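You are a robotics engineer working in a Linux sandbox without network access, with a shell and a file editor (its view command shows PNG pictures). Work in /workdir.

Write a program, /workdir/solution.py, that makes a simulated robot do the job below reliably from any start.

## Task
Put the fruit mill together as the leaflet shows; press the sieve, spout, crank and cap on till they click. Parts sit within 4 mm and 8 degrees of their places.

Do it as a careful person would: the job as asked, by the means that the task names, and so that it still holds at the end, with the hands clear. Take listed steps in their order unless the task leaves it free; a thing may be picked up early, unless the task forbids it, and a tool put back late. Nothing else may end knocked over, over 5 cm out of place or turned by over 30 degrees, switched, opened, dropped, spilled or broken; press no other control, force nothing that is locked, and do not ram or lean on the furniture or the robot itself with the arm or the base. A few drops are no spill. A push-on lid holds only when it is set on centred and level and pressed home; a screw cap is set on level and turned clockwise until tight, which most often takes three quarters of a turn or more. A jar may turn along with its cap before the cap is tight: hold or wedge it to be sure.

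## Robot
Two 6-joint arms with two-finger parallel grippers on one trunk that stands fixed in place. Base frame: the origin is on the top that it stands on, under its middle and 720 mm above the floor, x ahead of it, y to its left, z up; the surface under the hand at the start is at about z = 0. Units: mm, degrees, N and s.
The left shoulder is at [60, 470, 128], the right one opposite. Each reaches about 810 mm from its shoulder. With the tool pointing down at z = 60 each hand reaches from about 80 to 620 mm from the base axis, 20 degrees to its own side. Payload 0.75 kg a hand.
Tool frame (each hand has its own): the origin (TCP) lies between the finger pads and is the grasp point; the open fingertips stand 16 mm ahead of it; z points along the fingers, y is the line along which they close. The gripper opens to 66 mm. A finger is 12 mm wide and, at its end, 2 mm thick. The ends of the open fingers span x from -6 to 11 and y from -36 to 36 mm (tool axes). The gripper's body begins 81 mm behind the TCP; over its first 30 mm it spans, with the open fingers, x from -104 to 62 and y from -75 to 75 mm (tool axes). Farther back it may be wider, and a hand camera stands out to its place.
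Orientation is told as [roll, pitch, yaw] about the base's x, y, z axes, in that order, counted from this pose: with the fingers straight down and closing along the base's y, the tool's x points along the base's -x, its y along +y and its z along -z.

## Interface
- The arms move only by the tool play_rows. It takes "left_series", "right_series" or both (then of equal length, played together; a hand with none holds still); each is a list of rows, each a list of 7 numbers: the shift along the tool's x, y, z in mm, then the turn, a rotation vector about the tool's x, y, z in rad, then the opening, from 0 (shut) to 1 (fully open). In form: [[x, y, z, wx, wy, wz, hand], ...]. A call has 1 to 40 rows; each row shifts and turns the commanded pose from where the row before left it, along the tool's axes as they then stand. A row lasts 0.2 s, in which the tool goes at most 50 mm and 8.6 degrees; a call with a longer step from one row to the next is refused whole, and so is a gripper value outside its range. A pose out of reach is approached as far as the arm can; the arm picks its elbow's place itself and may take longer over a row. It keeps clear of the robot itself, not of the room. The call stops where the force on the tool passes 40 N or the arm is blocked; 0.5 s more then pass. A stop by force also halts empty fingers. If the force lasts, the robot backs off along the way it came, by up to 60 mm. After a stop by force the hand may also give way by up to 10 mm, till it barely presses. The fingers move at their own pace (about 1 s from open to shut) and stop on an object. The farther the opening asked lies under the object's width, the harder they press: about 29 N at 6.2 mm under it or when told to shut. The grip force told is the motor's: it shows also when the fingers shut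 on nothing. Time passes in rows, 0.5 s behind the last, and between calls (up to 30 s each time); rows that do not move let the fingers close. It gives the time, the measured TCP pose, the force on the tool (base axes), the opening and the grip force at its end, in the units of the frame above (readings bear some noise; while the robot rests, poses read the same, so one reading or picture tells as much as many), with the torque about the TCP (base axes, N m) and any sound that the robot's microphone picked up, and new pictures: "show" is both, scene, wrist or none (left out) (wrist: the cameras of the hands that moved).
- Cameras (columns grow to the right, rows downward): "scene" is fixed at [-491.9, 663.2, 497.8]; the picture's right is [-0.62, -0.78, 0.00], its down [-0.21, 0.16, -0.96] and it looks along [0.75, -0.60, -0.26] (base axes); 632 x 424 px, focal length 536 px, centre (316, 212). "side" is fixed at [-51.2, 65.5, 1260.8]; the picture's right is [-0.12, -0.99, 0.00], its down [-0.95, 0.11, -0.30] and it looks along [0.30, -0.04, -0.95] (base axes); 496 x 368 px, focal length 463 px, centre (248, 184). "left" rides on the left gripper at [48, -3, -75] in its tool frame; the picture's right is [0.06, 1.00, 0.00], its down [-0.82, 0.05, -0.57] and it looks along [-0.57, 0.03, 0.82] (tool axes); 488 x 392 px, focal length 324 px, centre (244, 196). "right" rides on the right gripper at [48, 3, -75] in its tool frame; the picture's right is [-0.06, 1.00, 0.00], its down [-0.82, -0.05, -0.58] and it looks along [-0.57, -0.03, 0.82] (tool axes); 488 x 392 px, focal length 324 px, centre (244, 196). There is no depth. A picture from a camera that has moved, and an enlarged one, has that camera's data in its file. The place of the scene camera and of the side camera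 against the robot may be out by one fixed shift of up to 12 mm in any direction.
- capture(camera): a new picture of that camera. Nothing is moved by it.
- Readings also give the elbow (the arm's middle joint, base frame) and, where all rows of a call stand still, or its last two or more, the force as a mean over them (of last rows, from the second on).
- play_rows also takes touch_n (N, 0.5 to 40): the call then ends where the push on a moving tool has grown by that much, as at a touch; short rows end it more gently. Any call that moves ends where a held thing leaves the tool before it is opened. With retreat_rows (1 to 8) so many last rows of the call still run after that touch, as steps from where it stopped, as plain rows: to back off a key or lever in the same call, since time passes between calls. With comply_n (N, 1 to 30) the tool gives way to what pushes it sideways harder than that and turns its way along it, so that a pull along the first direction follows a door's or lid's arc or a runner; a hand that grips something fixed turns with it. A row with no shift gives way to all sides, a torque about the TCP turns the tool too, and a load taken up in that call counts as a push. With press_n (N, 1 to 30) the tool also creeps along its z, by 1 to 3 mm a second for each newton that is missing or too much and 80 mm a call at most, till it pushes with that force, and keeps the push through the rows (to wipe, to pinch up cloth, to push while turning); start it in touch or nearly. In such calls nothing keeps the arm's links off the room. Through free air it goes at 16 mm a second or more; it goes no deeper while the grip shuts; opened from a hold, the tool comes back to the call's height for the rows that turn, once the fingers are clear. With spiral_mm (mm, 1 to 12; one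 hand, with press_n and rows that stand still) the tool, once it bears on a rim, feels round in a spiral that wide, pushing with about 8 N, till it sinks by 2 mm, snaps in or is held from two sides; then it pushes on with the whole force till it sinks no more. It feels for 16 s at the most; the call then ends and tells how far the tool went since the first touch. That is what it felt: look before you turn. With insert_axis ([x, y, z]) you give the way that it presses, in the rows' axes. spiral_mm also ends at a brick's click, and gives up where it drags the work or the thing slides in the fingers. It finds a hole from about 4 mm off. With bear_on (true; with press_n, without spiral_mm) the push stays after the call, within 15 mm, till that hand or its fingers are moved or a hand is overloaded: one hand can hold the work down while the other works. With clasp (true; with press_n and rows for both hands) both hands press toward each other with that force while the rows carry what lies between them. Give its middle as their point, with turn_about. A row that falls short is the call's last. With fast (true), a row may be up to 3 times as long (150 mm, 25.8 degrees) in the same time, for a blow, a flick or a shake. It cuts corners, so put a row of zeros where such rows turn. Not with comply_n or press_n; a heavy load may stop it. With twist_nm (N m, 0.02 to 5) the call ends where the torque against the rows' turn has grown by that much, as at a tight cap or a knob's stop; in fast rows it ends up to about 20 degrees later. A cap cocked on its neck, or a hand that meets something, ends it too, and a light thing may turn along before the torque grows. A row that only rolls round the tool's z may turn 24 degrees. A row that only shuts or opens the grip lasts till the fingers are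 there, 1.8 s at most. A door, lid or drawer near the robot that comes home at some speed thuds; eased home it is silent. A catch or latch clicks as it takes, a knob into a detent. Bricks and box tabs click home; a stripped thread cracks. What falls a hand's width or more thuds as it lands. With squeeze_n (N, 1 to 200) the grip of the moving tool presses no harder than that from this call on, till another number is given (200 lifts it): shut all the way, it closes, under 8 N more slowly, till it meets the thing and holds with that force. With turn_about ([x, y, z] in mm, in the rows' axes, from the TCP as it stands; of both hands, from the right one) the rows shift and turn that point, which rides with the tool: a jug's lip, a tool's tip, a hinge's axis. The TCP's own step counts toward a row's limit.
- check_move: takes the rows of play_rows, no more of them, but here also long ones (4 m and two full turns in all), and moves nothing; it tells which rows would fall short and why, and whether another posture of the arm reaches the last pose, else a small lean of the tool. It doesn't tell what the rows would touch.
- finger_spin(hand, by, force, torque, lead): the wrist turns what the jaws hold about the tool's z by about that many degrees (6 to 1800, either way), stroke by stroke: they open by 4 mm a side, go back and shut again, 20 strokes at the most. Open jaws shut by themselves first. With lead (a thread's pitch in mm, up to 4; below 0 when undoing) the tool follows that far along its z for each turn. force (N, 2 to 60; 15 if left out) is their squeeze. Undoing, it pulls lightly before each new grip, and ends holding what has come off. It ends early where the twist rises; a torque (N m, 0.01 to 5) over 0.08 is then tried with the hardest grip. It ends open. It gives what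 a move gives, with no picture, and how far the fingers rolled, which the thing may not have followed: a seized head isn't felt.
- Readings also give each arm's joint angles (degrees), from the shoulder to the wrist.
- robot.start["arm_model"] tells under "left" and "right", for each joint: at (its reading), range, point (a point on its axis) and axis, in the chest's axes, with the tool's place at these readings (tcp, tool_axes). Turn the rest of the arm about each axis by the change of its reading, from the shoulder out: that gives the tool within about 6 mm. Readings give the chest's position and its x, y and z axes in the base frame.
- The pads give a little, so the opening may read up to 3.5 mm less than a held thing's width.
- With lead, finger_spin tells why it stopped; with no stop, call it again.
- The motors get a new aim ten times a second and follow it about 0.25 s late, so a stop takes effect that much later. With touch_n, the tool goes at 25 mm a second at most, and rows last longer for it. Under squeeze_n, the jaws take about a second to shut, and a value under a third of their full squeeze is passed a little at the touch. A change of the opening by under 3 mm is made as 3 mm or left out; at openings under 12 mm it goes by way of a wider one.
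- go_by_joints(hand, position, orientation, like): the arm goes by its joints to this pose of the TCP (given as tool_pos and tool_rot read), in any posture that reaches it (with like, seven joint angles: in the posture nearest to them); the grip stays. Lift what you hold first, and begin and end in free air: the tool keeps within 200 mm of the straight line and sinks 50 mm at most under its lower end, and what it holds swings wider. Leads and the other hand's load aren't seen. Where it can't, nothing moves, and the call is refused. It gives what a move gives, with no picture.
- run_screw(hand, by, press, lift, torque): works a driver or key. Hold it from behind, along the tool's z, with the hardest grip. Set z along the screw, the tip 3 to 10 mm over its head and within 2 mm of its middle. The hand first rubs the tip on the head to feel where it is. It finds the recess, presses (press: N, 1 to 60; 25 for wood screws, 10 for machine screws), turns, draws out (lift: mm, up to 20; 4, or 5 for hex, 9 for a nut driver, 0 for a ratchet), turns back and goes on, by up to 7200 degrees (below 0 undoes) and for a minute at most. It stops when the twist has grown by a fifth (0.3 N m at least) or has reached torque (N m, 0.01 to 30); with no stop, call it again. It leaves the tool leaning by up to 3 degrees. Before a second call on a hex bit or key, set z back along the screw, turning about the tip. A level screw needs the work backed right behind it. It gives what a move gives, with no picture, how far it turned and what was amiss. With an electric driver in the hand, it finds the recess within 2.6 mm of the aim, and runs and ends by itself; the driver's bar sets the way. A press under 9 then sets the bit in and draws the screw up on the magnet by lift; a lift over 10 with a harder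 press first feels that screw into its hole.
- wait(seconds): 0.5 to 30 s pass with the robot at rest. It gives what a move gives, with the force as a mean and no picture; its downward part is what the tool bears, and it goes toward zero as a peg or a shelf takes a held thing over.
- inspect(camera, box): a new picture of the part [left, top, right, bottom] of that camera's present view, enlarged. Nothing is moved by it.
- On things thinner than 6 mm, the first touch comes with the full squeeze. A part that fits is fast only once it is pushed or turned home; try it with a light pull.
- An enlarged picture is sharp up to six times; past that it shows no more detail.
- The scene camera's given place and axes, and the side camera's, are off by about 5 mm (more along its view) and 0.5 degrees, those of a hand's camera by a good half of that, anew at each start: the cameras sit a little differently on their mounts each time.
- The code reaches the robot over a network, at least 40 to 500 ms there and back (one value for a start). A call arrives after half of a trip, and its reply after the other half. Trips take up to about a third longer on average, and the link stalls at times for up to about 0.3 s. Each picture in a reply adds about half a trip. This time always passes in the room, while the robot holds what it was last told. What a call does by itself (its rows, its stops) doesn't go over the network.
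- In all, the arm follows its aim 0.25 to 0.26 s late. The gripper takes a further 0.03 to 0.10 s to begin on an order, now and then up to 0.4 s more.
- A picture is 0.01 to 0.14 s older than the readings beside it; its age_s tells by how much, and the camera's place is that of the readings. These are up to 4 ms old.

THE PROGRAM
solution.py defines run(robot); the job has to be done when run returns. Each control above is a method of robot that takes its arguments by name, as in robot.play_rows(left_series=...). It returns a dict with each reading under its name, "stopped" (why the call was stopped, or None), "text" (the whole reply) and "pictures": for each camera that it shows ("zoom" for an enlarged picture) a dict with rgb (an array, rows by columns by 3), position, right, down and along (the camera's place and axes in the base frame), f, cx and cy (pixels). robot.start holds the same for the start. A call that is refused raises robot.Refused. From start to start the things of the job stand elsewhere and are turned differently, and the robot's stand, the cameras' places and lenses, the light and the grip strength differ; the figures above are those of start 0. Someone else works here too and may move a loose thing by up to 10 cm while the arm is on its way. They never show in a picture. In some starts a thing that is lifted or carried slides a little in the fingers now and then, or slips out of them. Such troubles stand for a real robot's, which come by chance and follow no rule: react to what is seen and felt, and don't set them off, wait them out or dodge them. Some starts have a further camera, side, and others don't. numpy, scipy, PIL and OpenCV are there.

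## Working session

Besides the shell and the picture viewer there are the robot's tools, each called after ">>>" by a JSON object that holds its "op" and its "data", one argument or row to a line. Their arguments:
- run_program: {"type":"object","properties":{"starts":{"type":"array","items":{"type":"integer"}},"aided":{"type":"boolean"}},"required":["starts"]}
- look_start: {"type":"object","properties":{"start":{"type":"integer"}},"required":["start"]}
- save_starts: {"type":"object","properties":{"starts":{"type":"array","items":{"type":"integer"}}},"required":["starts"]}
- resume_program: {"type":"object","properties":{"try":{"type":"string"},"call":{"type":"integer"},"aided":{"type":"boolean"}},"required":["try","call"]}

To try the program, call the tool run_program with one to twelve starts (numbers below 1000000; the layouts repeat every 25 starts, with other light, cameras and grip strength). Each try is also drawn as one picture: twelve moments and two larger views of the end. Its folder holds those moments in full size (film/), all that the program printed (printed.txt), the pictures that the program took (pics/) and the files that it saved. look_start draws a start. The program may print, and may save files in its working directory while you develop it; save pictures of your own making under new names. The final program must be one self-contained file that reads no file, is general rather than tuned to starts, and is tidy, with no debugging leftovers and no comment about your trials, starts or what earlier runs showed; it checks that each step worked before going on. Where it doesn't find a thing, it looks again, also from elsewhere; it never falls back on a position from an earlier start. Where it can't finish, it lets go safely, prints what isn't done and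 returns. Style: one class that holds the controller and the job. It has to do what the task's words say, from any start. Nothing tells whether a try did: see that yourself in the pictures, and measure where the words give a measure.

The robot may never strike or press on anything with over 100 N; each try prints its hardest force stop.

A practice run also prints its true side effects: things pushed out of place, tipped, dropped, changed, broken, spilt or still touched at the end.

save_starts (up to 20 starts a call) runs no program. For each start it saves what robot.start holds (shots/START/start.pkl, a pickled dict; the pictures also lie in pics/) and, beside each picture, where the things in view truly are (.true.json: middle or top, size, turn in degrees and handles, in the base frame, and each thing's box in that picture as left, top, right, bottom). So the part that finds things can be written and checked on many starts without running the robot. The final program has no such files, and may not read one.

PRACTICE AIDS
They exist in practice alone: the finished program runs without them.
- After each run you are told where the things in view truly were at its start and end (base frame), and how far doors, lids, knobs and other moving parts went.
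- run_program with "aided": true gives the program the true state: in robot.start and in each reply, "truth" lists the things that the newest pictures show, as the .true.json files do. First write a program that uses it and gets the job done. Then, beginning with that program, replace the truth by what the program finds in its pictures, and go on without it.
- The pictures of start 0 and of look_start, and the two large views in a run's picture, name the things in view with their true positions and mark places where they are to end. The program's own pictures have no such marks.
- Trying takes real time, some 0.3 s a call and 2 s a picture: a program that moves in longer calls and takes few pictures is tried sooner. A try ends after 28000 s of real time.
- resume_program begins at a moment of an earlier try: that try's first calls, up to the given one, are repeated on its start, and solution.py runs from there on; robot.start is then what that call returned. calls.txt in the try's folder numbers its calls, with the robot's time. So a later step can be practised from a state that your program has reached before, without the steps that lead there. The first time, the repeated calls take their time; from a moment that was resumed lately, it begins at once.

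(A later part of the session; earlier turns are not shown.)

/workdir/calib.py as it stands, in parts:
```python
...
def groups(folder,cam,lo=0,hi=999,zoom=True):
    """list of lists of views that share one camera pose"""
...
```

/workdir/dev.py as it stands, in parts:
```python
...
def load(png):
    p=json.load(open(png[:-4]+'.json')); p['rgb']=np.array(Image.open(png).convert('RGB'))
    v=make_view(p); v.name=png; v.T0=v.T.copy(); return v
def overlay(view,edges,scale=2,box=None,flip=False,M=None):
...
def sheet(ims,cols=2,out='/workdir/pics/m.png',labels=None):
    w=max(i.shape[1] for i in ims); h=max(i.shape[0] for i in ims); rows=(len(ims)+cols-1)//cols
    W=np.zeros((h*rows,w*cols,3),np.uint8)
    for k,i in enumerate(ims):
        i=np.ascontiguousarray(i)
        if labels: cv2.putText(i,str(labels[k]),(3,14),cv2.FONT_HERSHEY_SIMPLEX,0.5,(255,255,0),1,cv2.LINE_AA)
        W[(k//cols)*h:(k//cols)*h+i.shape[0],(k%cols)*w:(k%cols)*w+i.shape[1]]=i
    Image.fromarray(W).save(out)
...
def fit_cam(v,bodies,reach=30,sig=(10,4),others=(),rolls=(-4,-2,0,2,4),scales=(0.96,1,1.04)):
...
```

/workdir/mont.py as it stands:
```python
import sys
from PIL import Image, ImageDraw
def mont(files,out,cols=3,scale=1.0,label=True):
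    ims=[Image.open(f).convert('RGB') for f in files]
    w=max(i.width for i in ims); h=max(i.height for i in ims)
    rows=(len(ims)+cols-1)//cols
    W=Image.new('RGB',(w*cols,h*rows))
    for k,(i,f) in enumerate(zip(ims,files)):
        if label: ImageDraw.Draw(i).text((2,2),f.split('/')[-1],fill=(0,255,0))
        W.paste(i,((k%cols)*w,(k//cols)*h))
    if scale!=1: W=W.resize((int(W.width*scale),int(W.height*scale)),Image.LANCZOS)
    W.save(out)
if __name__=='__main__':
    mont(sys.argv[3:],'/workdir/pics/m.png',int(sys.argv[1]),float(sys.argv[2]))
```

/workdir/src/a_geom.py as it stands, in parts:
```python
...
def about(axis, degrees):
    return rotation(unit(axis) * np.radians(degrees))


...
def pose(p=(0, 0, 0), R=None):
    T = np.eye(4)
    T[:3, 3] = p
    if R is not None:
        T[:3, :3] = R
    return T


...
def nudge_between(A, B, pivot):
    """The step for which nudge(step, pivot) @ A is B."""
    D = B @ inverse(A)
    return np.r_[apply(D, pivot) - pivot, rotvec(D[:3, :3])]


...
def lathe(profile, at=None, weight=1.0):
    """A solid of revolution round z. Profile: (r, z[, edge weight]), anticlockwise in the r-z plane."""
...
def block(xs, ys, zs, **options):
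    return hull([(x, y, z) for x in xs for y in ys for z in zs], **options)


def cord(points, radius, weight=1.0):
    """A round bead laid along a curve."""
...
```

>>> {"op": "run_program", "data": {
  "starts": [4,6],
  "aided": true
}}

```text
start 4: the program ran to its end; ended at 287 s after 327 calls; force stops 5, the hardest at 63 N; side effects: none; picture: runs/007_start4/film.png
truly, at the start (base frame, mm): pulp bowl middle [256.0, -447.0, 24.0], turned 40.0 degrees; peel cup middle [472.0, -374.0, 26.0], turned -40.0 degrees; auger middle [228.0, 12.0, 40.0], turned -100.0 degrees; mill seal middle [404.0, 73.0, 40.0], turned -17.0 degrees; brass collar middle [385.0, 19.0, 40.0], turned -129.0 degrees; hopper middle [206.0, -304.0, 37.0], turned -111.0 degrees; pusher middle [490.0, -277.0, 49.0], turned 127.0 degrees; cone sieve middle [312.0, 56.0, 40.0], turned 84.0 degrees; peel spout middle [304.0, -45.0, 40.0], turned 84.0 degrees; crank middle [431.0, -59.0, 41.0], turned -4.0 degrees; crank cap middle [465.0, 23.0, 40.0], turned 89.0 degrees; leaflet middle [634.0, 502.0, 133.0], turned -90.0 degrees; press handle middle [415.0, 312.0, 17.0], turned -90.0 degrees; hopper holder middle [425.0, -505.0, 11.0], turned -90.0 degrees; drain disc middle [330.0, 322.0, 13.0], turned -90.0 degrees; washer middle [245.0, 332.0, 19.0], turned -90.0 degrees
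truly, at the end (base frame, mm): pulp bowl middle [256.0, -447.0, 24.0], turned 40.0 degrees; peel cup middle [472.0, -374.0, 26.0], turned -40.0 degrees; auger middle [228.0, 12.0, 40.0], turned -100.0 degrees; mill seal middle [404.0, 73.0, 40.0], turned -17.0 degrees; brass collar middle [385.0, 19.0, 40.0], turned -129.0 degrees; hopper middle [206.0, -304.0, 37.0], turned -111.0 degrees; pusher middle [490.0, -277.0, 49.0], turned 127.0 degrees; cone sieve middle [312.0, 56.0, 40.0], turned 84.0 degrees; peel spout middle [304.0, -45.0, 40.0], turned 84.0 degrees; crank middle [431.0, -59.0, 41.0], turned -4.0 degrees; crank cap middle [465.0, 23.0, 40.0], turned 89.0 degrees; spindle middle [335.0, 207.0, 65.0], turned -90.0 degrees; wing nut middle [250.0, 204.0, 19.0], turned -90.0 degrees; washer middle [245.0, 267.0, 19.0], turned -90.0 degrees; wing nut middle [415.0, 204.0, 19.0], turned -90.0 degrees; parts board middle [368.0, 272.0, 20.0], turned -90.0 degrees
dy; short by 6.0 mm and 3.0 degrees; no clear posture reaches the last pose from here; it does with the tool turned by [-10.0, 10.0, -5.0] degrees about the base axes)
 t 204.5 cmd [165.98  34.57 129.  ] err [ 3.12  1.23 -2.2 ] rot [ 0.64 -0.87 -0.1 ] F [-0.7, 9.1, -1.9] 
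 t 209.5 cmd [304.    69.69 102.81] err [ 0.9  -0.49 -3.41] rot [ 0.9  -0.28 -0.18] F [2.9, -3.2, 1.8] 
 t 213.8 cmd [238.62  20.38 101.06] err [3.08 3.22 0.64] rot [ 0.61 -0.33 -0.26] F [-1.9, 7.5, -0.8] 
 t 217.8 cmd [241.98 -22.43 129.  ] err [ 1.32  0.23 -1.  ] rot [ 0.67 -0.78 -0.4 ] F [-5.1, 13.4, -4.5] 
 t 222.9 cmd [431.    55.69 103.81] err [-0.9   0.91  1.19] rot [ 0.7  -0.18  0.08] F [-8.5, 7.9, -1.1] 
 t 227.2 cmd [365.62   6.38 102.06] err [ 0.28  1.62 -4.06] rot [ 0.89 -0.04 -0.06] F [-4.3, 8.1, -1.6] 
SKIP left hand would fall short: row 5 (row 5: the arm is stretched; short by 13.0 mm and 6.0 degrees; no clear posture reaches the last pose from here; it does with the tool turned by [-10.0, -28.0, 0.0] degrees about the base axes)
 t 231.6 cmd [385.   133.69 102.81] err [  0.1   -2.79 -10.91] rot [ 1.2   0.73 -0.23] F [4.6, -4.8, -1.9] 
 t 236.0 cmd [319.62  84.38 101.06] err [ 0.68  2.22 -5.26] rot [ 1.1   0.17 -0.07] F [-2.7, 5.2, -3.6] 
 t 239.9 cmd [322.98  41.57 129.  ] err [-0.38 -1.07  0.2 ] rot [ 0.61 -0.65 -0.5 ] F [-5.5, 10.5, -3.9] 
 t 245.0 cmd [465.   137.69 102.81] err [-1.5   0.11 -0.21] rot [ 0.3  -0.18 -0.32] F [-8.4, 4.9, -1.1] 
 t 249.4 cmd [399.62  88.38 101.06] err [  1.38  -0.58 -13.16] rot [ 1.4   0.86 -0.07] F [5.8, -6.0, -2.2] 
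 t 253.3 cmd [402.98  45.57 129.  ] err [ 2.22  1.43 -0.1 ] rot [ 0.66 -0.24 -0.  ] F [-10.6, 12.8, -4.0] 
 t 258.4 cmd [330.  30. 200.] err [  3.3  -3.2 -16.8] rot [ 2.2   0.67 -0.03] F [7.6, -10.5, 1.9] 
 t 260.5 cmd [350.   -46.74 189.84] err [ 0.1  -0.16 -3.14] rot [ 0.7  -0.19 -0.23] F [-9.6, 14.7, -5.6] 
 t 264.1 cmd [350.   -24.05 138.84] err [ -0.3   -0.25 -18.24] rot [ 2.1   0.86 -0.39] F [6.8, -9.0, 0.3] 
 t 268.0 cmd [272.02 -44.94 138.84] err [  1.48  -0.06 -17.94] rot [ 2.07  0.2  -0.11] F [2.7, -4.4, -3.4] 
 t 272.5 cmd [400.22 -42.02 165.33] err [ 2.48 -2.28  4.57] rot [-0.05 -0.72 -0.  ] F [0.9, -1.2, 2.4] 
 t 277.6 cmd [230.78  39.22 276.6 ] err [  3.62  -5.02 -19.9 ] rot [ 2.33  0.35 -0.42] F [0.4, 0.6, -4.6] 
 t 281.8 cmd [350.   88.6 276.6] err [ 0.9 -1.   0.2] rot [ 0.5 -0.2 -0.2] F [-9.8, 11.3, -8.6] 
 t 285.5 cmd [268.14 144.92 204.67] err [ 6.06  1.78 -8.37] rot [ 1.66  0.4  -0.43] F [5.1, -7.0, 3.1]

start 6: the program ran to its end; ended at 338 s after 303 calls; force stops 7, the hardest at 61 N; side effects: press board was pushed out of place; picture: runs/007_start6/film.png
truly, at the start (base frame, mm): pulp bowl middle [406.0, -321.0, 24.0], turned 169.0 degrees; peel cup middle [59.0, -235.0, 26.0], turned -69.0 degrees; auger middle [168.0, 68.0, 40.0], turned -90.0 degrees; mill seal middle [330.0, 159.0, 40.0], turned -7.0 degrees; brass collar middle [320.0, 103.0, 40.0], turned -119.0 degrees; hopper middle [167.0, -273.0, 37.0], turned 12.0 degrees; pusher middle [219.0, -395.0, 49.0], turned -164.0 degrees; cone sieve middle [243.0, 126.0, 40.0], turned 94.0 degrees; peel spout middle [252.0, 26.0, 40.0], turned 94.0 degrees; crank middle [380.0, 34.0, 41.0], turned 6.0 degrees; crank cap middle [399.0, 120.0, 40.0],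 turned 99.0 degrees; leaflet middle [583.0, 552.0, 133.0], turned -90.0 degrees; press handle middle [365.0, 362.0, 17.0], turned -90.0 degrees; cross beam middle [440.0, 322.0, 31.0], turned -90.0 degrees; hopper holder middle [375.0, -455.0, 11.0], turned -90.0 degrees; drain disc middle [280.0, 372.0, 13.0], turned -90.0 degrees
truly, at the end (base frame, mm): pulp bowl middle [406.0, -321.0, 24.0], turned 169.0 degrees; peel cup middle [59.0, -235.0, 26.0], turned -69.0 degrees; auger middle [167.0, 45.0, 40.0], turned -87.0 degrees; mill seal middle [324.0, 142.0, 41.0], turned -171.0 degrees; brass collar middle [317.0, 86.0, 40.0], turned 105.0 degrees; hopper middle [167.0, -273.0, 37.0], turned 12.0 degrees; pusher middle [219.0, -395.0, 49.0], turned -164.0 degrees; cone sieve middle [239.0, 105.0, 40.0], turned 97.0 degrees; peel spout middle [253.0, 7.0, 40.0], turned -81.0 degrees; crank middle [380.0, 21.0, 41.0], turned 9.0 degrees; crank cap middle [394.0, 107.0, 40.0], turned -81.0 degrees; spindle middle [189.0, 190.0, 65.0], turned -97.0 degrees; wing nut middle [271.0, 197.0, 19.0], turned -81.0 degrees; drying rack middle [293.0, 62.0, 17.0], turned -81.0 degrees; cross beam middle [335.0, 276.0, 31.0], turned -81.0 degrees; parts board middle [213.0, 257.0, 20.0], turned -81.0 degrees
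0 degrees; no clear posture reaches the last pose from here; it does with the tool turned by [-20.0, 20.0, -10.0] degrees about the base axes)
SKIP left hand would fall short: row 6, 7, 8, 9, 10, 11 (row 6: the arm would meet the robot's body; short by 8.0 mm and 5.0 degrees; no clear posture reaches the last pose from here; it does with the tool turned by [-6.0, 14.0, 0.0] degrees about the base axes)
 t 230.6 cmd [252.   140.69 102.81] err [-0.1   2.01 -0.61] rot [ 0.4  -0.09 -0.26] F [-5.5, 5.2, -1.5] 
 t 236.4 cmd [186.62  91.38 101.06] err [ 2.58  2.92 -1.26] rot [ 0.48  0.08 -0.1 ] F [-1.6, 7.4, -1.5] 
 t 241.8 cmd [189.98  48.57 129.  ] err [ 0.62  1.23 -1.3 ] rot [ 0.75 -0.28 -0.7 ] F [-2.9, 7.4, -2.2] 
 t 248.2 cmd [380.   148.69 103.81] err [-1.4   0.21 -1.31] rot [ 0.5   0.27 -0.23] F [-7.0, 4.7, -0.7] 
 t 253.9 cmd [314.62  99.38 102.06] err [ 0.48  2.32 -8.36] rot [ 1.26  0.58 -0.53] F [-1.8, 3.7, -3.3] 
 t 259.2 cmd [317.98  56.57 130.  ] err [ 1.22 -0.37 -1.9 ] rot [ 0.64  0.29 -0.7 ] F [-6.7, 10.2, -3.7] 
 t 265.7 cmd [320.   217.69 102.81] err [ 3.3   0.01 -6.31] rot [ 0.6   0.73 -0.23] F [5.9, -4.2, -1.4] 
 t 271.4 cmd [254.62 168.38 101.06] err [ 0.68  3.62 -5.56] rot [ 0.83  0.3  -0.37] F [-1.3, 3.8, -4.6] 
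 t 276.8 cmd [257.98 125.57 129.  ] err [ 0.62  1.63 -1.3 ] rot [ 0.67  0.07 -0.9 ] F [-2.6, 5.0, -1.0] 
 t 283.3 cmd [399.   234.69 102.81] err [-2.   -0.49 -1.51] rot [ 0.4   0.45 -0.51] F [-6.9, 3.5, -0.2] 
 t 289.0 cmd [333.62 185.38 101.06] err [ 2.08 -0.48 -8.06] rot [ 1.14  1.13 -0.5 ] F [6.0, -5.2, -0.2] 
 t 294.4 cmd [336.98 142.57 129.  ] err [ 1.42  1.03 -0.6 ] rot [ 0.39  0.18 -0.4 ] F [-4.9, 6.6, -2.3] 
 t 300.9 cmd [330.  30. 200.] err [ 2.4  1.9 -3.7] rot [ 1.    0.28 -0.1 ] F [-6.3, 9.0, -3.7] 
 t 303.6 cmd [350.   -46.74 189.84] err [ 2.    0.34 -4.34] rot [ 0.6   0.56 -0.4 ] F [-8.9, 15.0, -6.2] 
 t 308.4 cmd [350.   -24.05 138.84] err [ -0.1   -1.65 -21.14] rot [ 1.9   1.33 -0.67] F [8.2, -9.8, -0.4] 
 t 313.7 cmd [272.02 -44.94 138.84] err [  3.18  -1.16 -18.44] rot [ 1.98  0.77 -0.25] F [3.9, -9.5, -0.3] 
 t 319.6 cmd [400.22 -42.02 165.33] err [-0.82 -1.08 -5.23] rot [ 0.92  0.5  -0.15] F [-11.0, 12.7, -4.2] 
 t 326.2 cmd [230.78  39.22 276.6 ] err [  4.52  -4.72 -15.  ] rot [ 2.34  0.77 -0.42] F [3.9, -7.6, 2.2] 
 t 331.5 cmd [350.   88.6 276.6] err [ 0.3 -2.5 -0.9] rot [ 0.6  0.5 -0.2] F [-9.5, 10.7, -8.7] 
 t 336.5 cmd [268.14 144.92 204.67] err [ 3.76 -1.02 -7.37] rot [ 1.73  0.82 -0.67] F [6.9, -6.0, 2.6]
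```

```bash
cd /workdir; grep -n "stopped" runs/007_start*/printed.txt | cut -c1-330; grep -n "^{'stopped" runs/007_start4/printed.txt | cut -c1-400; ls runs/007_start4/pics | wc -l; du -sh runs; df -h /workdir | tail -1
```

```text
runs/007_start4/printed.txt:1:{'stopped': None, 'text': 'every row is in reach', 'every row is in reach': '', 'truth': [{'name': 'pulp bowl', 'centre': [256.0, -447.0, 24.0], 'size': [84.0, 82.0, 48.0], 'yaw': 40.0, 'tilt': 0, 'foot_top_z': [0.0, 48.0]}, {'name': 'peel cup', 'centre': [472.0, -374.0, 26.0], 'size': [52.0, 51.0, 
runs/007_start4/printed.txt:22: t 79.5 cmd [ 431.   -156.43   93.77] err [-66.6  -60.87  44.23] rot [-2.79  0.21 -4.76] F [3.4, -0.9, 8.2] stopped in row 8 (right hand): the force on the tool passed its limit at 46 N (the readings are from after the stop); the commanded pose is now the measured one
runs/007_start4/printed.txt:23: t 82.1 cmd [ 365.62 -124.38  102.06] err [ -2.62 -87.72  35.64] rot [ 1.49 -0.88 35.06] F [-1.6, 1.5, -1.1] stopped in row 3 (right hand): the force on the tool passed its limit at 40 N (the readings are from after the stop); the commanded pose is now the measured one
runs/007_start4/printed.txt:26: t 95.6 cmd [ 304.   -142.43   92.77] err [33.9   9.73  8.43] rot [-6.16 -3.41  3.43] F [-4.5, -4.3, -2.3] stopped in row 7 (right hand): the force on the tool passed its limit at 40 N (the readings are from after the stop); the commanded pose is now the measured one
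runs/007_start4/printed.txt:27: t 98.3 cmd [ 238.62 -110.38  101.06] err [102.28 -17.62  -1.26] rot [-3.14 -5.45 40.87] F [-0.2, -1.3, -4.0] stopped in row 3 (right hand): the force on the tool passed its limit at 46 N (the readings are from after the stop); the commanded pose is now the measured one
runs/007_start4/printed.txt:28: t 101.2 cmd [241.98 -67.57 129.  ] err [103.72 -55.53 -32.8 ] rot [  8.01 -15.11  55.72] F [5.2, 7.1, 1.5] stopped in row 4 (right hand): the force on the tool passed its limit at 63 N (the readings are from after the stop); the commanded pose is now the measured one
runs/007_start6/printed.txt:1:{'stopped': None, 'text': 'every row is in reach', 'every row is in reach': '', 'truth': [{'name': 'pulp bowl', 'centre': [406.0, -321.0, 24.0], 'size': [84.0, 82.0, 48.0], 'yaw': 169.0, 'tilt': 0, 'foot_top_z': [0.0, 48.0]}, {'name': 'peel cup', 'centre': [59.0, -235.0, 26.0], 'size': [52.0, 51.0, 
runs/007_start6/printed.txt:22: t 103.7 cmd [380.   -63.43  93.77] err [ -49.6  -106.47   48.13] rot [-2.88  0.38 -7.72] F [3.8, 1.4, 7.1] stopped in row 8 (right hand): the force on the tool passed its limit at 40 N (the readings are from after the stop); the commanded pose is now the measured one
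runs/007_start6/printed.txt:23: t 107.7 cmd [314.62 -31.38 102.06] err [  15.98 -139.52   41.34] rot [-0.13 -1.33 33.85] F [-2.8, -0.9, -1.6] stopped in row 3 (right hand): the force on the tool passed its limit at 61 N (the readings are from after the stop); the commanded pose is now the measured one
runs/007_start6/printed.txt:24: t 111.8 cmd [317.98  11.43 130.  ] err [  13.42 -183.03   15.1 ] rot [ 11.18 -12.45  55.28] F [2.4, -0.4, 9.3] stopped in row 3 (right hand): the force on the tool passed its limit at 60 N (the readings are from after the stop); the commanded pose is now the measured one
runs/007_start6/printed.txt:26: t 116.1 cmd [252.   -71.43  92.77] err [ 78.6  -98.77  53.03] rot [ -7.34  -3.26 -12.02] F [-3.1, -2.7, -3.3] stopped in row 3 (right hand): the force on the tool passed its limit at 45 N (the readings are from after the stop); the commanded pose is now the measured one
runs/007_start6/printed.txt:28: t 120.6 cmd [189.98   3.43 129.  ] err [ 139.32 -176.23   18.8 ] rot [  5.88 -13.84  51.05] F [1.9, 0.2, 8.6] stopped in row 3 (right hand): the force on the tool passed its limit at 53 N (the readings are from after the stop); the commanded pose is now the measured one
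runs/007_start6/printed.txt:29: t 124.5 cmd [252.   -14.72 143.05] err [  79.2  -154.38    7.45] rot [ 18.91  -9.7  -12.59] F [2.8, 2.0, 8.7] stopped in row 3 (right hand): the force on the tool passed its limit at 46 N (the readings are from after the stop); the commanded pose is now the measured one
runs/007_start6/printed.txt:30: t 129.4 cmd [168.   -29.43  92.77] err [127.9  -78.57  25.73] rot [ -5.93  -4.9  -13.82] F [-0.9, -0.2, -4.4] stopped in row 8 (right hand): the arm was blocked; the commanded pose is now the measured one
runs/007_start6/printed.txt:54: t 194.5 cmd [264.62 224.38 101.06] err [64.98 37.42 25.84] rot [ -4.81  -5.48 -30.13] F [-5.6, 2.5, 0.5] stopped in row 4 (left hand): the force on the tool passed its limit at 40 N (the readings are from after the stop); the commanded pose is now the measured one
1:{'stopped': None, 'text': 'every row is in reach', 'every row is in reach': '', 'truth': [{'name': 'pulp bowl', 'centre': [256.0, -447.0, 24.0], 'size': [84.0, 82.0, 48.0], 'yaw': 40.0, 'tilt': 0, 'foot_top_z': [0.0, 48.0]}, {'name': 'peel cup', 'centre': [472.0, -374.0, 26.0], 'size': [52.0, 51.0, 52.0], 'yaw': -40.0, 'tilt': 0, 'foot_top_z': [0.0, 52.0]}, {'name': 'auger', 'centre': [228.0, 12
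242
188M	runs
/dev/vda        252G  1.8G   80G   3% /
```

View /workdir/runs/007_start6/film.png

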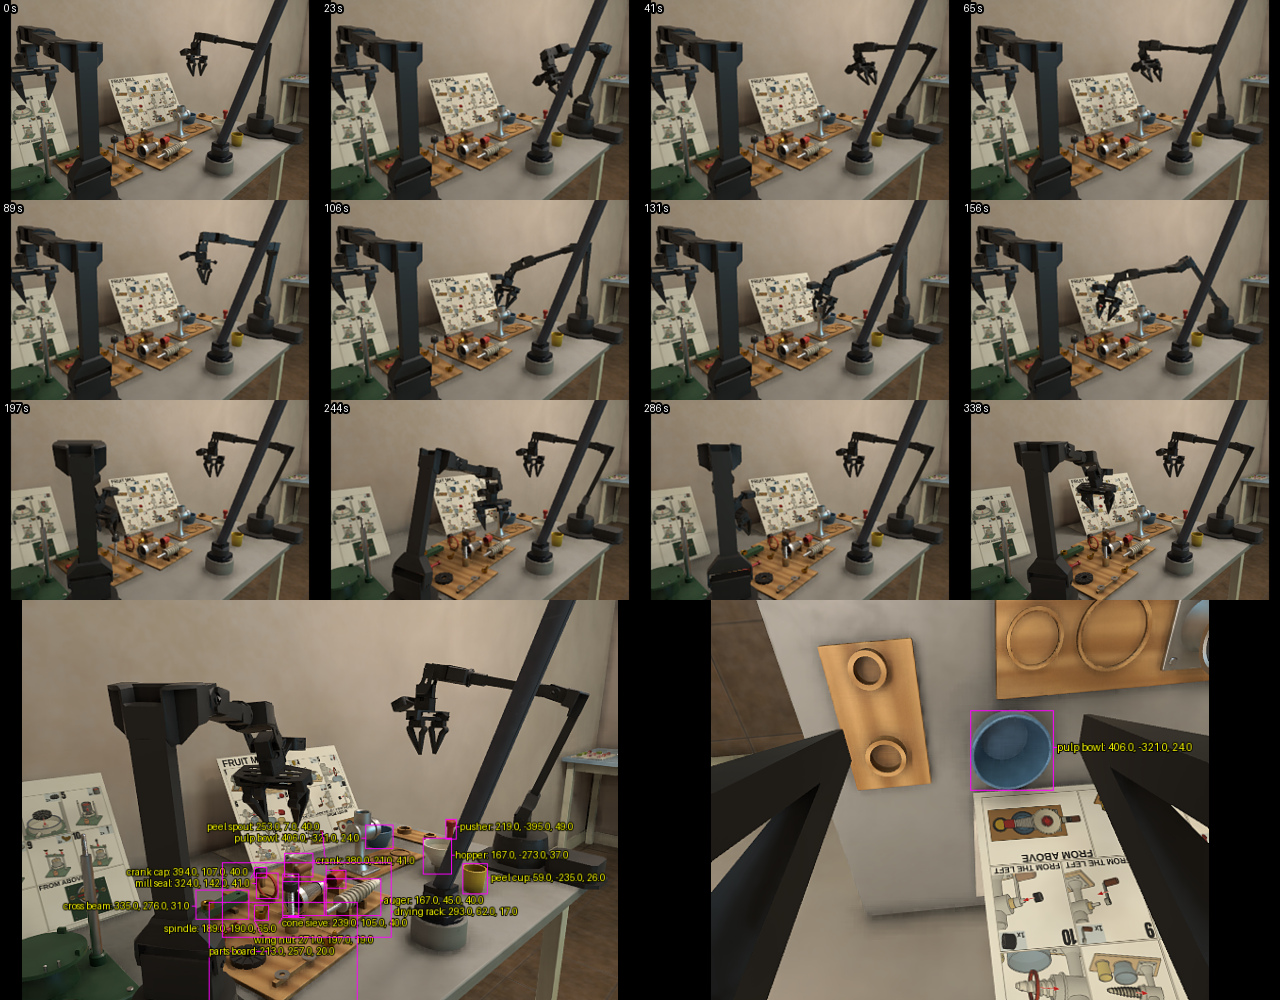

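```bash
cd /workdir; cat > t3.py <<'E'
import json,glob,numpy as np
np.set_printoptions(precision=2,suppress=True,linewidth=200)
N=['auger','cone sieve','peel spout','mill seal','brass collar','crank','crank cap']
T={}
for i in range(40):
    d=T.setdefault(i%25,{})
    for f in glob.glob(f'shots/{i}/pics/*.true.json'):
        for t in json.load(open(f))['things']: d[t['name']]=t
ref=None; out=[]
r=T[3]['drying rack']; print(r)
def R(a): a=np.radians(a); return np.array([[np.cos(a),-np.sin(a)],[np.sin(a),np.cos(a)]])
ref=(np.array([T[3][n]['centre'][:2] for n in N])-r['centre'][:2])@R(r['yaw'])
for it in range(3):
    loc=[];dl=[]
    for i in range(25):
        P=np.array([T[i][n]['centre'][:2] for n in N]); a=ref-ref.mean(0); b=P-P.mean(0)
        yaw=np.degrees(np.arctan2((a[:,0]*b[:,1]-a[:,1]*b[:,0]).sum(),(a*b).sum())); o=P.mean(0)-R(yaw)@ref.mean(0)
        loc.append((P-o)@R(yaw))
        if 'drying rack' in T[i]: dl.append(np.r_[(T[i]['drying rack']['centre'][:2]-o)@R(yaw),T[i]['drying rack']['yaw']-yaw])
        if it==2: print(i,o,round(yaw,1),[round((T[i][n]['yaw']-yaw)%360) for n in N],[T[i].get(n,{}).get('centre',[0,0])[:2] for n in('hopper holder','spindle')])
    m=np.mean(dl,0); ref=(np.mean(loc,0)-m[:2])@R(m[2])
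for n,p,s in zip(N,ref,np.std(loc,0)): print(n,p,s,T[0][n]['size'])
for n in ['hopper holder','parts board','spindle','press basket','leaflet']:
    print([T[i][n] for i in range(25) if n in T[i]][0])
print([(T[i]['leaflet']['centre'][:2],T[i]['leaflet']['yaw']) for i in range(25) if 'leaflet' in T[i]])
E
python3 t3.py; python3 mont.py 5 0.8 $(ls runs/007_start4/pics/*_zoom.png | sed -n '22,26p;30p;32p;34,35p;38p;41,43p;46,47p;50p;53p;55p;58p;60p')
```

```text
{'name': 'drying rack', 'centre': [344.0, 25.0, 17.0], 'size': [210.0, 305.0, 34.0], 'yaw': -88.0, 'tilt': 0, 'foot_top_z': [0.0, 34.0], 'box': [107, 0, 337, 199]}
0 [299.6    5.21] -82.3 [354, 178, 178, 77, 325, 90, 183] [[0, 0], [335.0, 207.0]]
1 [295.59  81.81] -93.4 [354, 178, 178, 77, 325, 89, 183] [[0, 0], [335.0, 257.0]]
2 [270.49  19.46] -79.2 [354, 178, 178, 77, 326, 90, 183] [[425.0, -505.0], [335.0, 207.0]]
3 [344.35  25.07] -88.3 [354, 178, 178, 77, 326, 90, 183] [[416.0, -501.0], [335.0, 207.0]]
4 [355.57   1.61] -94.3 [354, 178, 178, 77, 325, 90, 183] [[425.0, -505.0], [0, 0]]
5 [334.91 -33.42] -75.5 [354, 178, 178, 77, 325, 89, 183] [[425.0, -555.0], [335.0, 157.0]]
6 [294.94  79.91] -84.3 [354, 178, 178, 77, 325, 90, 183] [[375.0, -455.0], [285.0, 257.0]]
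7 [228.44  76.69] -83.2 [354, 178, 178, 77, 326, 90, 183] [[375.0, -455.0], [285.0, 257.0]]
8 [242.99  71.55] -87.1 [354, 178, 178, 77, 326, 90, 184] [[375.0, -455.0], [285.0, 257.0]]
9 [336.2   32.35] -84.4 [354, 178, 178, 77, 325, 90, 183] [[425.0, -505.0], [0, 0]]
10 [353.45  46.03] -87.8 [354, 179, 178, 77, 326, 90, 184] [[425.0, -455.0], [335.0, 257.0]]
11 [294.23  83.05] -91.4 [354, 178, 178, 77, 325, 90, 183] [[375.0, -455.0], [285.0, 257.0]]
12 [220.79  66.35] -88.2 [354, 178, 178, 77, 326, 90, 183] [[0, 0], [285.0, 257.0]]
13 [304.53  74.85] -93.8 [354, 179, 178, 77, 326, 90, 184] [[0, 0], [285.0, 257.0]]
14 [252.93  45.94] -65.9 [354, 179, 178, 77, 326, 90, 184] [[0, 0], [285.0, 257.0]]
15 [363.83 100.75] -89.6 [355, 179, 178, 77, 326, 90, 184] [[0, 0], [335.0, 257.0]]
16 [270.27  40.1 ] -90.4 [354, 178, 178, 77, 325, 89, 183] [[0, 0], [335.0, 207.0]]
17 [258.97  78.76] -88.0 [354, 178, 178, 77, 326, 90, 184] [[375.0, -455.0], [285.0, 257.0]]
18 [307.54 -55.38] -88.1 [354, 178, 178, 77, 326, 90, 183] [[0, 0], [0, 0]]
19 [329.48   5.86] -92.4 [354, 178, 178, 77, 325, 89, 183] [[428.0, -514.0], [335.0, 207.0]]
20 [300.41  73.89] -99.6 [355, 179, 179, 78, 326, 90, 184] [[375.0, -455.0], [285.0, 257.0]]
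21 [326.    38.34] -86.3 [354, 178, 178, 77, 326, 90, 183] [[0, 0], [335.0, 207.0]]
22 [326.18 -47.59] -85.3 [354, 178, 178, 77, 325, 90, 183] [[337.0, -537.0], [0, 0]]
23 [262.59 -54.64] -82.4 [354, 178, 178, 77, 325, 89, 183] [[375.0, -555.0], [0, 0]]
24 [295.66  51.99] -78.2 [354, 178, 178, 77, 325, 90, 183] [[0, 0], [285.0, 257.0]]
auger [  -0.8  -127.57] [0.19 0.26] [32.0, 32.0, 188.0]
cone sieve [-50.88 -47.52] [0.28 0.23] [54.0, 54.0, 88.0]
peel spout [ 50.17 -47.64] [0.25 0.27] [31.0, 31.0, 36.0]
mill seal [-74.84  42.61] [0.27 0.28] [54.0, 54.0, 6.0]
brass collar [-19.88  27.45] [0.28 0.29] [23.0, 23.0, 12.0]
crank [54.34 79.84] [0.23 0.21] [86.0, 21.0, 62.0]
crank cap [-29.63 107.5 ] [0.19 0.27] [21.0, 21.0, 18.0]
{'name': 'hopper holder', 'centre': [425.0, -505.0, 11.0], 'size': [90.0, 160.0, 22.0], 'yaw': -90.0, 'tilt': 0, 'foot_top_z': [0.0, 22.0]}
{'name': 'parts board', 'centre': [317.0, 322.0, 20.0], 'size': [200.0, 305.0, 40.0], 'yaw': -90.0, 'tilt': 0, 'foot_top_z': [0.0, 40.0], 'box': [294, 0, 488, 178]}
{'name': 'spindle', 'centre': [335.0, 207.0, 65.0], 'size': [27.0, 27.0, 113.0], 'yaw': -90.0, 'tilt': 0, 'foot_top_z': [8.0, 121.0]}
{'name': 'press basket', 'centre': [295.0, 687.0, 38.0], 'size': [86.0, 86.0, 75.0], 'yaw': -90.0, 'tilt': 0, 'foot_top_z': [0.0, 75.0], 'box': [368, 2, 488, 102]}
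{'name': 'leaflet', 'centre': [634.0, 502.0, 133.0], 'size': [420.0, 193.0, 265.0], 'yaw': -90.0, 'tilt': 0, 'foot_top_z': [0.0, 265.0], 'box': [40, 165, 421, 392]}
[([634.0, 502.0], -90.0), ([633.0, 552.0], -90.0), ([634.0, 502.0], -90.0), ([620.0, -196.0], -88.0), ([634.0, 502.0], -90.0), ([584.0, 552.0], -90.0), ([583.0, 552.0], -90.0), ([557.0, -168.0], -91.0), ([634.0, 502.0], -90.0), ([583.0, 552.0], -90.0), ([583.0, 552.0], -90.0), ([589.0, -305.0], -88.0), ([584.0, 452.0], -90.0), ([583.0, 552.0], -90.0)]
```

View /workdir/pics/m.png

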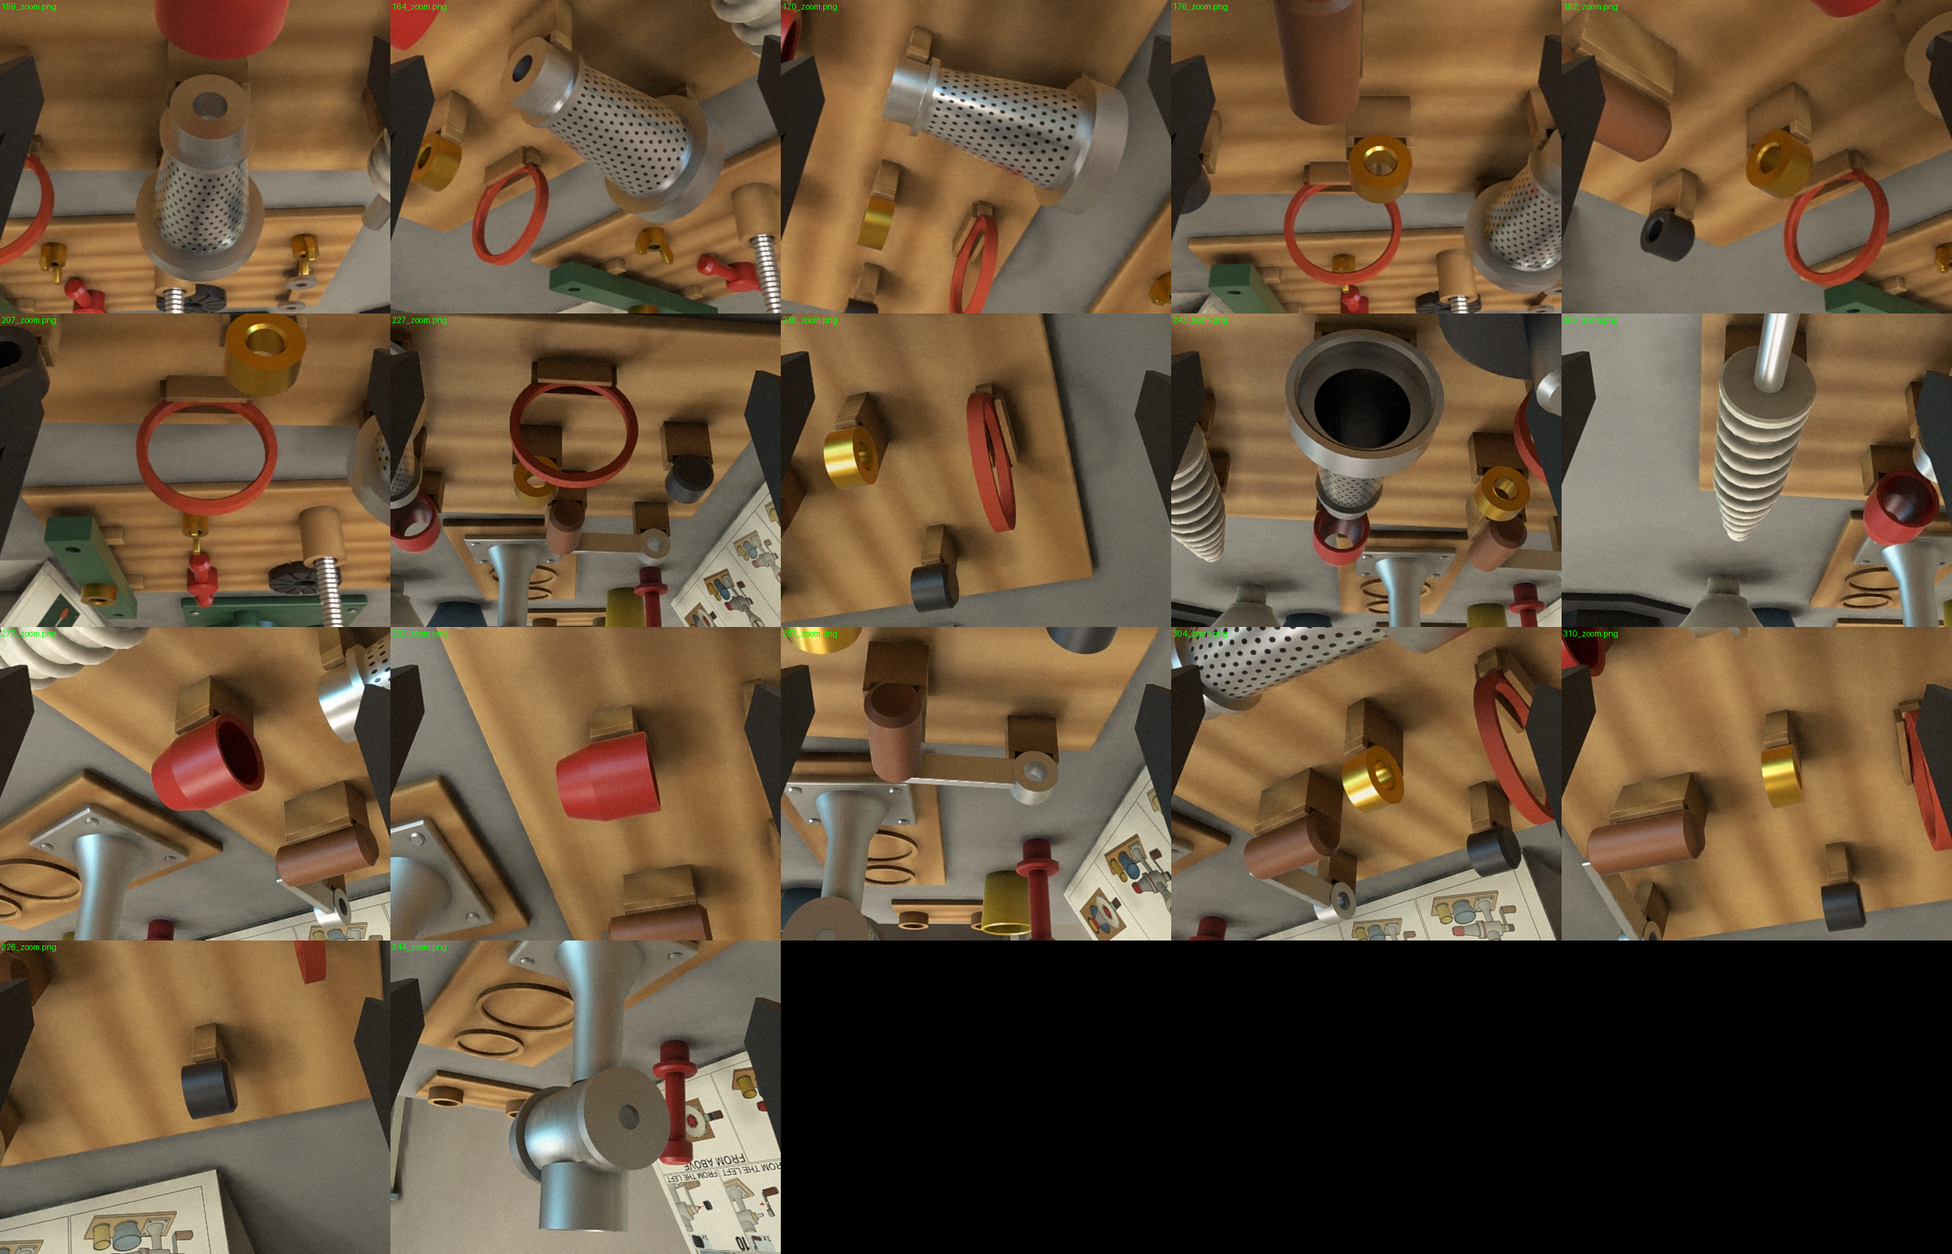

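```bash
cd /workdir; cat > geo_rack.py <<'E'
GR=dict(kx=105,ky=152.5,kh=8,
 # auger
 a_x=-47,a_y=-127.5,a_z=40,a_s=-48,a_sr=5,a_dr=16,a_d=4,a_c0=12,a_k=72,a_c1=4,a_t=140,a_ph=0,a_pitch=12,a_h0=13.5,a_h1=4,a_b=2.5,a_hk=72,
 # sieve
 v_x=-95,v_y=-47.5,v_z=40,v_r=27,v_l=14,v_i=23.5,v_d=11,v_ii=17.5,v_c0=21.5,v_c1=13.5,v_f0=72,v_f1=75,v_fr=15.5,v_n=12,v_t=88,v_h=5,
 # spout
 p_x=32,p_y=-47.5,p_z=40,p_r=15.5,p_k=20,p_t=36,p_tr=11.5,p_ti=9,p_i=12.5,
 # seal
 s_x=-78,s_y=42.5,s_z=40,s_r=27,s_i=23.3,s_l=6,
 c_x=-26,c_y=27.5,c_z=40,c_r=11.5,c_i=5.5,c_l=12,
 q_x=-38.6,q_y=107.5,q_z=40,q_r=10.5,q_i=5.5,q_l=18,q_c=2,
 k_x=71.3,k_y=112.3,k_z=40,k_r=10.5,k_i=5.5,k_l=14,k_b0=0,k_b1=5,k_bw=6,k_bl=71,k_hx=65,k_hr=10,k_h0=-48,k_h1=0,k_hc=2,
)
LIE=np.array([[0,0,1],[-1,0,0],[0,-1,0.]])
def parts(g):
    g=Bag(**g); P={}
    z=np.linspace(g.a_d+1,g.a_t-6,260); a=2*np.pi*(z-g.a_ph)/g.a_pitch
    r=np.interp(z,[g.a_hk,g.a_t],[g.a_h0,g.a_h1])
    P['auger']=[lathe([(0,g.a_s),(g.a_sr-1,g.a_s,0),(g.a_sr,g.a_s+1),(g.a_sr,0),(g.a_dr,0),(g.a_dr,g.a_d),(g.a_c0,g.a_d,0),(g.a_c0,g.a_k,0),(g.a_c1,g.a_t),(0,g.a_t)]),
        cord(np.c_[r*np.cos(a),r*np.sin(a),z],g.a_b,0.6)]
    P['sieve']=[lathe([(g.v_i,0),(g.v_r,0),(g.v_r,g.v_l),(g.v_c0,g.v_l,0.5),(g.v_c1,g.v_f0,0.5),(g.v_fr,g.v_f0),(g.v_fr,g.v_f1),(g.v_n,g.v_f1,0.5),(g.v_n,g.v_t),(g.v_h,g.v_t),(g.v_h,g.v_f1,0),(g.v_ii,g.v_d),(g.v_i,g.v_d,0.5),(g.v_i,0)])]
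    P['spout']=[lathe([(g.p_i,0),(g.p_r,0),(g.p_r,g.p_k,0.4),(g.p_tr,g.p_t),(g.p_ti,g.p_t),(g.p_i,g.p_k,0),(g.p_i,0)])]
    P['seal']=[lathe([(g.s_i,0),(g.s_r,0),(g.s_r,g.s_l),(g.s_i,g.s_l),(g.s_i,0)])]
    P['collar']=[lathe([(g.c_i,0),(g.c_r,0),(g.c_r,g.c_l),(g.c_i,g.c_l),(g.c_i,0)])]
    P['cap']=[lathe([(0,0),(g.q_r-g.q_c,0,0.6),(g.q_r,g.q_c,0.6),(g.q_r,g.q_l),(g.q_i,g.q_l),(g.q_i,5,0),(0,5)])]
    P['crank']=[lathe([(g.k_i,0),(g.k_r,0),(g.k_r,g.k_l),(g.k_i,g.k_l),(g.k_i,0)]),
        block((8,g.k_bl),(-g.k_bw,g.k_bw),(g.k_b0,g.k_b1),fillet=0.5,spacing=2.7),
        lathe([(0,g.k_h0),(g.k_hr-g.k_hc,g.k_h0,0.6),(g.k_hr,g.k_h0+g.k_hc,0.6),(g.k_hr,g.k_h1-g.k_hc,0.6),(g.k_hr-g.k_hc,g.k_h1,0.6),(0,g.k_h1)],pose((g.k_hx,0,0)))]
    at={n:pose([getattr(g,c+'_'+x) for x in 'xyz'],LIE) for n,c in zip(['auger','sieve','spout','seal','collar','cap','crank'],'avpscqk')}
    P['rack']=[block((-g.kx,g.kx),(-g.ky,g.ky),(0,g.kh),fillet=1.0,spacing=5.3)]; at['rack']=np.eye(4)
    return P,at
def rack_bodies(g,T):
    P,at=parts(g); return [(P[n],T@at[n]) for n in P]
E
cat > t4.py <<'E'
exec(open('calib.py').read()); exec(open('geo_rack.py').read())
Tr=pose((355.57,1.61,0),about(EZ,-94.3))
B=rack_bodies(GR,Tr)
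ims=[];lab=[]
for cam in ('right','left'):
    grp=groups('runs/007_start4',cam,95,400)
    for vs in grp:
        v=vs[0]
        s,e=fit_cam(v,B,45,rolls=(-6,-3,0,3,6))
        d=nudge_between(v.T0,v.T,v.T0[:3,3]); print(v.name[-13:],len(vs),round(s,2),len(e.P),d[:3],np.degrees(d[3:]))
        if os.path.basename(v.name)[:3] in('169','163','264','286','303','242'):
            ims.append(overlay(v,e,2,(70,0,400,300))); lab.append(v.name[-13:])
sheet(ims,3,labels=lab)
E
python3 t4.py
```

```text
098_right.png 2 0.15 1394 [0.63 0.09 2.16] [-1.6  -0.45  0.28]
104_right.png 2 0.15 1268 [-0.19  1.45  2.41] [-1.73 -0.63  0.12]
109_right.png 2 0.31 527 [-3.43  4.08  0.91] [-1.58 -2.06 -0.73]
115_right.png 2 0.32 949 [-0.35  2.9   2.53] [-0.79 -1.66 -0.8 ]
121_right.png 2 0.08 1423 [-1.76  4.02 -4.46] [ 0.08 -2.84  1.56]
127_right.png 2 0.21 1340 [0.86 1.17 0.37] [-0.77 -0.6   0.4 ]
132_right.png 2 0.25 1175 [-0.77  1.6   1.05] [-0.77 -1.09  0.16]
138_right.png 2 0.31 1537 [2.47 3.16 3.15] [-0.82 -1.39 -0.24]
143_right.png 2 0.29 691 [2.01 0.24 0.95] [-0.64 -0.38  0.65]
151_right.png 2 0.29 1084 [2.4  2.26 3.71] [-0.32 -1.34 -0.44]
157_right.png 2 0.28 757 [ 0.44 -0.1  -0.28] [-0.55 -0.8   0.36]
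162_right.png 2 0.29 1072 [-0.64  0.27  1.21] [-0.15 -1.39  0.45]
168_right.png 2 0.3 1191 [-1.57  1.87  1.28] [-0.52 -1.74 -0.71]
174_right.png 2 0.28 1000 [ 0.73  0.67 -0.02] [-1.14 -0.35  0.42]
180_right.png 2 0.3 927 [-0.76  0.18 -0.17] [ 0.06 -1.3   0.25]
185_right.png 2 0.3 956 [-1.73  1.39  0.87] [-0.59 -1.74 -0.63]
192_right.png 2 0.3 599 [-1.47  1.66 -1.01] [-1.1  -1.01 -0.16]
198_right.png 2 0.29 531 [-2.32 -0.28 -0.54] [-0.35 -1.75  0.33]
205_right.png 2 0.24 742 [-0.12  0.5   0.06] [-0.98 -0.73  0.13]
211_right.png 2 0.27 663 [-1.81  0.21 -0.68] [ 0.13 -1.57 -0.07]
/225_left.png 2 0.32 1141 [0.26 3.09 1.26] [-2.94 -2.03 -1.  ]
/230_left.png 2 0.31 1021 [-3.64  2.84  3.33] [-2.04 -0.38 -1.85]
/236_left.png 2 0.4 1032 [-4.41  2.5   4.06] [-3.19  0.69 -2.64]
/241_left.png 2 0.26 1310 [0.84 4.   3.27] [-2.88 -1.46 -1.08]
/247_left.png 2 0.29 1592 [-4.02  2.09  3.55] [-2.09  0.62 -1.94]
/252_left.png 2 0.31 1543 [-4.03  0.41  5.99] [-2.58  1.5  -2.53]
/257_left.png 2 0.25 1072 [0.69 1.9  5.38] [-2.85  0.24 -0.87]
/264_left.png 2 0.34 1354 [-3.85  2.79  8.6 ] [-2.82  2.41 -2.79]
/269_left.png 2 0.24 699 [-0.96  0.46  3.32] [-2.87 -0.8  -0.55]
/275_left.png 2 0.24 927 [-3.08  3.27  5.  ] [-2.18  1.15 -2.37]
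/280_left.png 2 0.29 1142 [-2.49  3.03  8.44] [-2.98  2.13 -3.08]
/285_left.png 2 0.28 673 [-0.29  4.18  3.36] [-3.1  -1.87 -1.53]
/291_left.png 2 0.24 630 [-1.57  2.48  3.11] [-2.15  0.08 -2.43]
/297_left.png 2 0.28 1147 [2.01 2.87 1.28] [-3.24 -1.25 -1.23]
/302_left.png 2 0.29 1048 [-3.38  2.89  4.29] [-2.2   0.31 -1.9 ]
/308_left.png 2 0.3 989 [-3.92  1.13  5.45] [-2.59  1.14 -2.81]
/313_left.png 2 0.32 739 [-1.52  4.96  4.98] [-2.66 -2.26 -0.9 ]
/318_left.png 2 0.31 580 [-3.09  3.46  2.97] [-2.07 -0.78 -2.2 ]
/324_left.png 2 0.38 540 [-3.05  3.5   6.02] [-3.07  0.81 -3.22]
/331_left.png 2 0.33 210 [-10.34  11.1   -3.7 ] [-5.46 -1.54 -2.02]
/336_left.png 2 0.33 268 [3.1  5.26 3.25] [-3.55 -1.32 -0.61]
/342_left.png 2 0.32 315 [-0.22  6.78  6.61] [-2.38  0.69 -1.89]
/347_left.png 2 0.52 75 [2.01 4.52 3.3 ] [-4.25 -0.79 -2.34]
/352_left.png 1 0.24 1507 [-0.78 -1.18  7.97] [-2.21  2.1  -3.38]
/356_left.png 1 0.29 1544 [0.38 2.4  3.81] [-2.8   0.9  -4.04]
/361_left.png 1 0.31 1592 [-2.22  2.89  3.42] [-2.91  0.07 -2.21]
```

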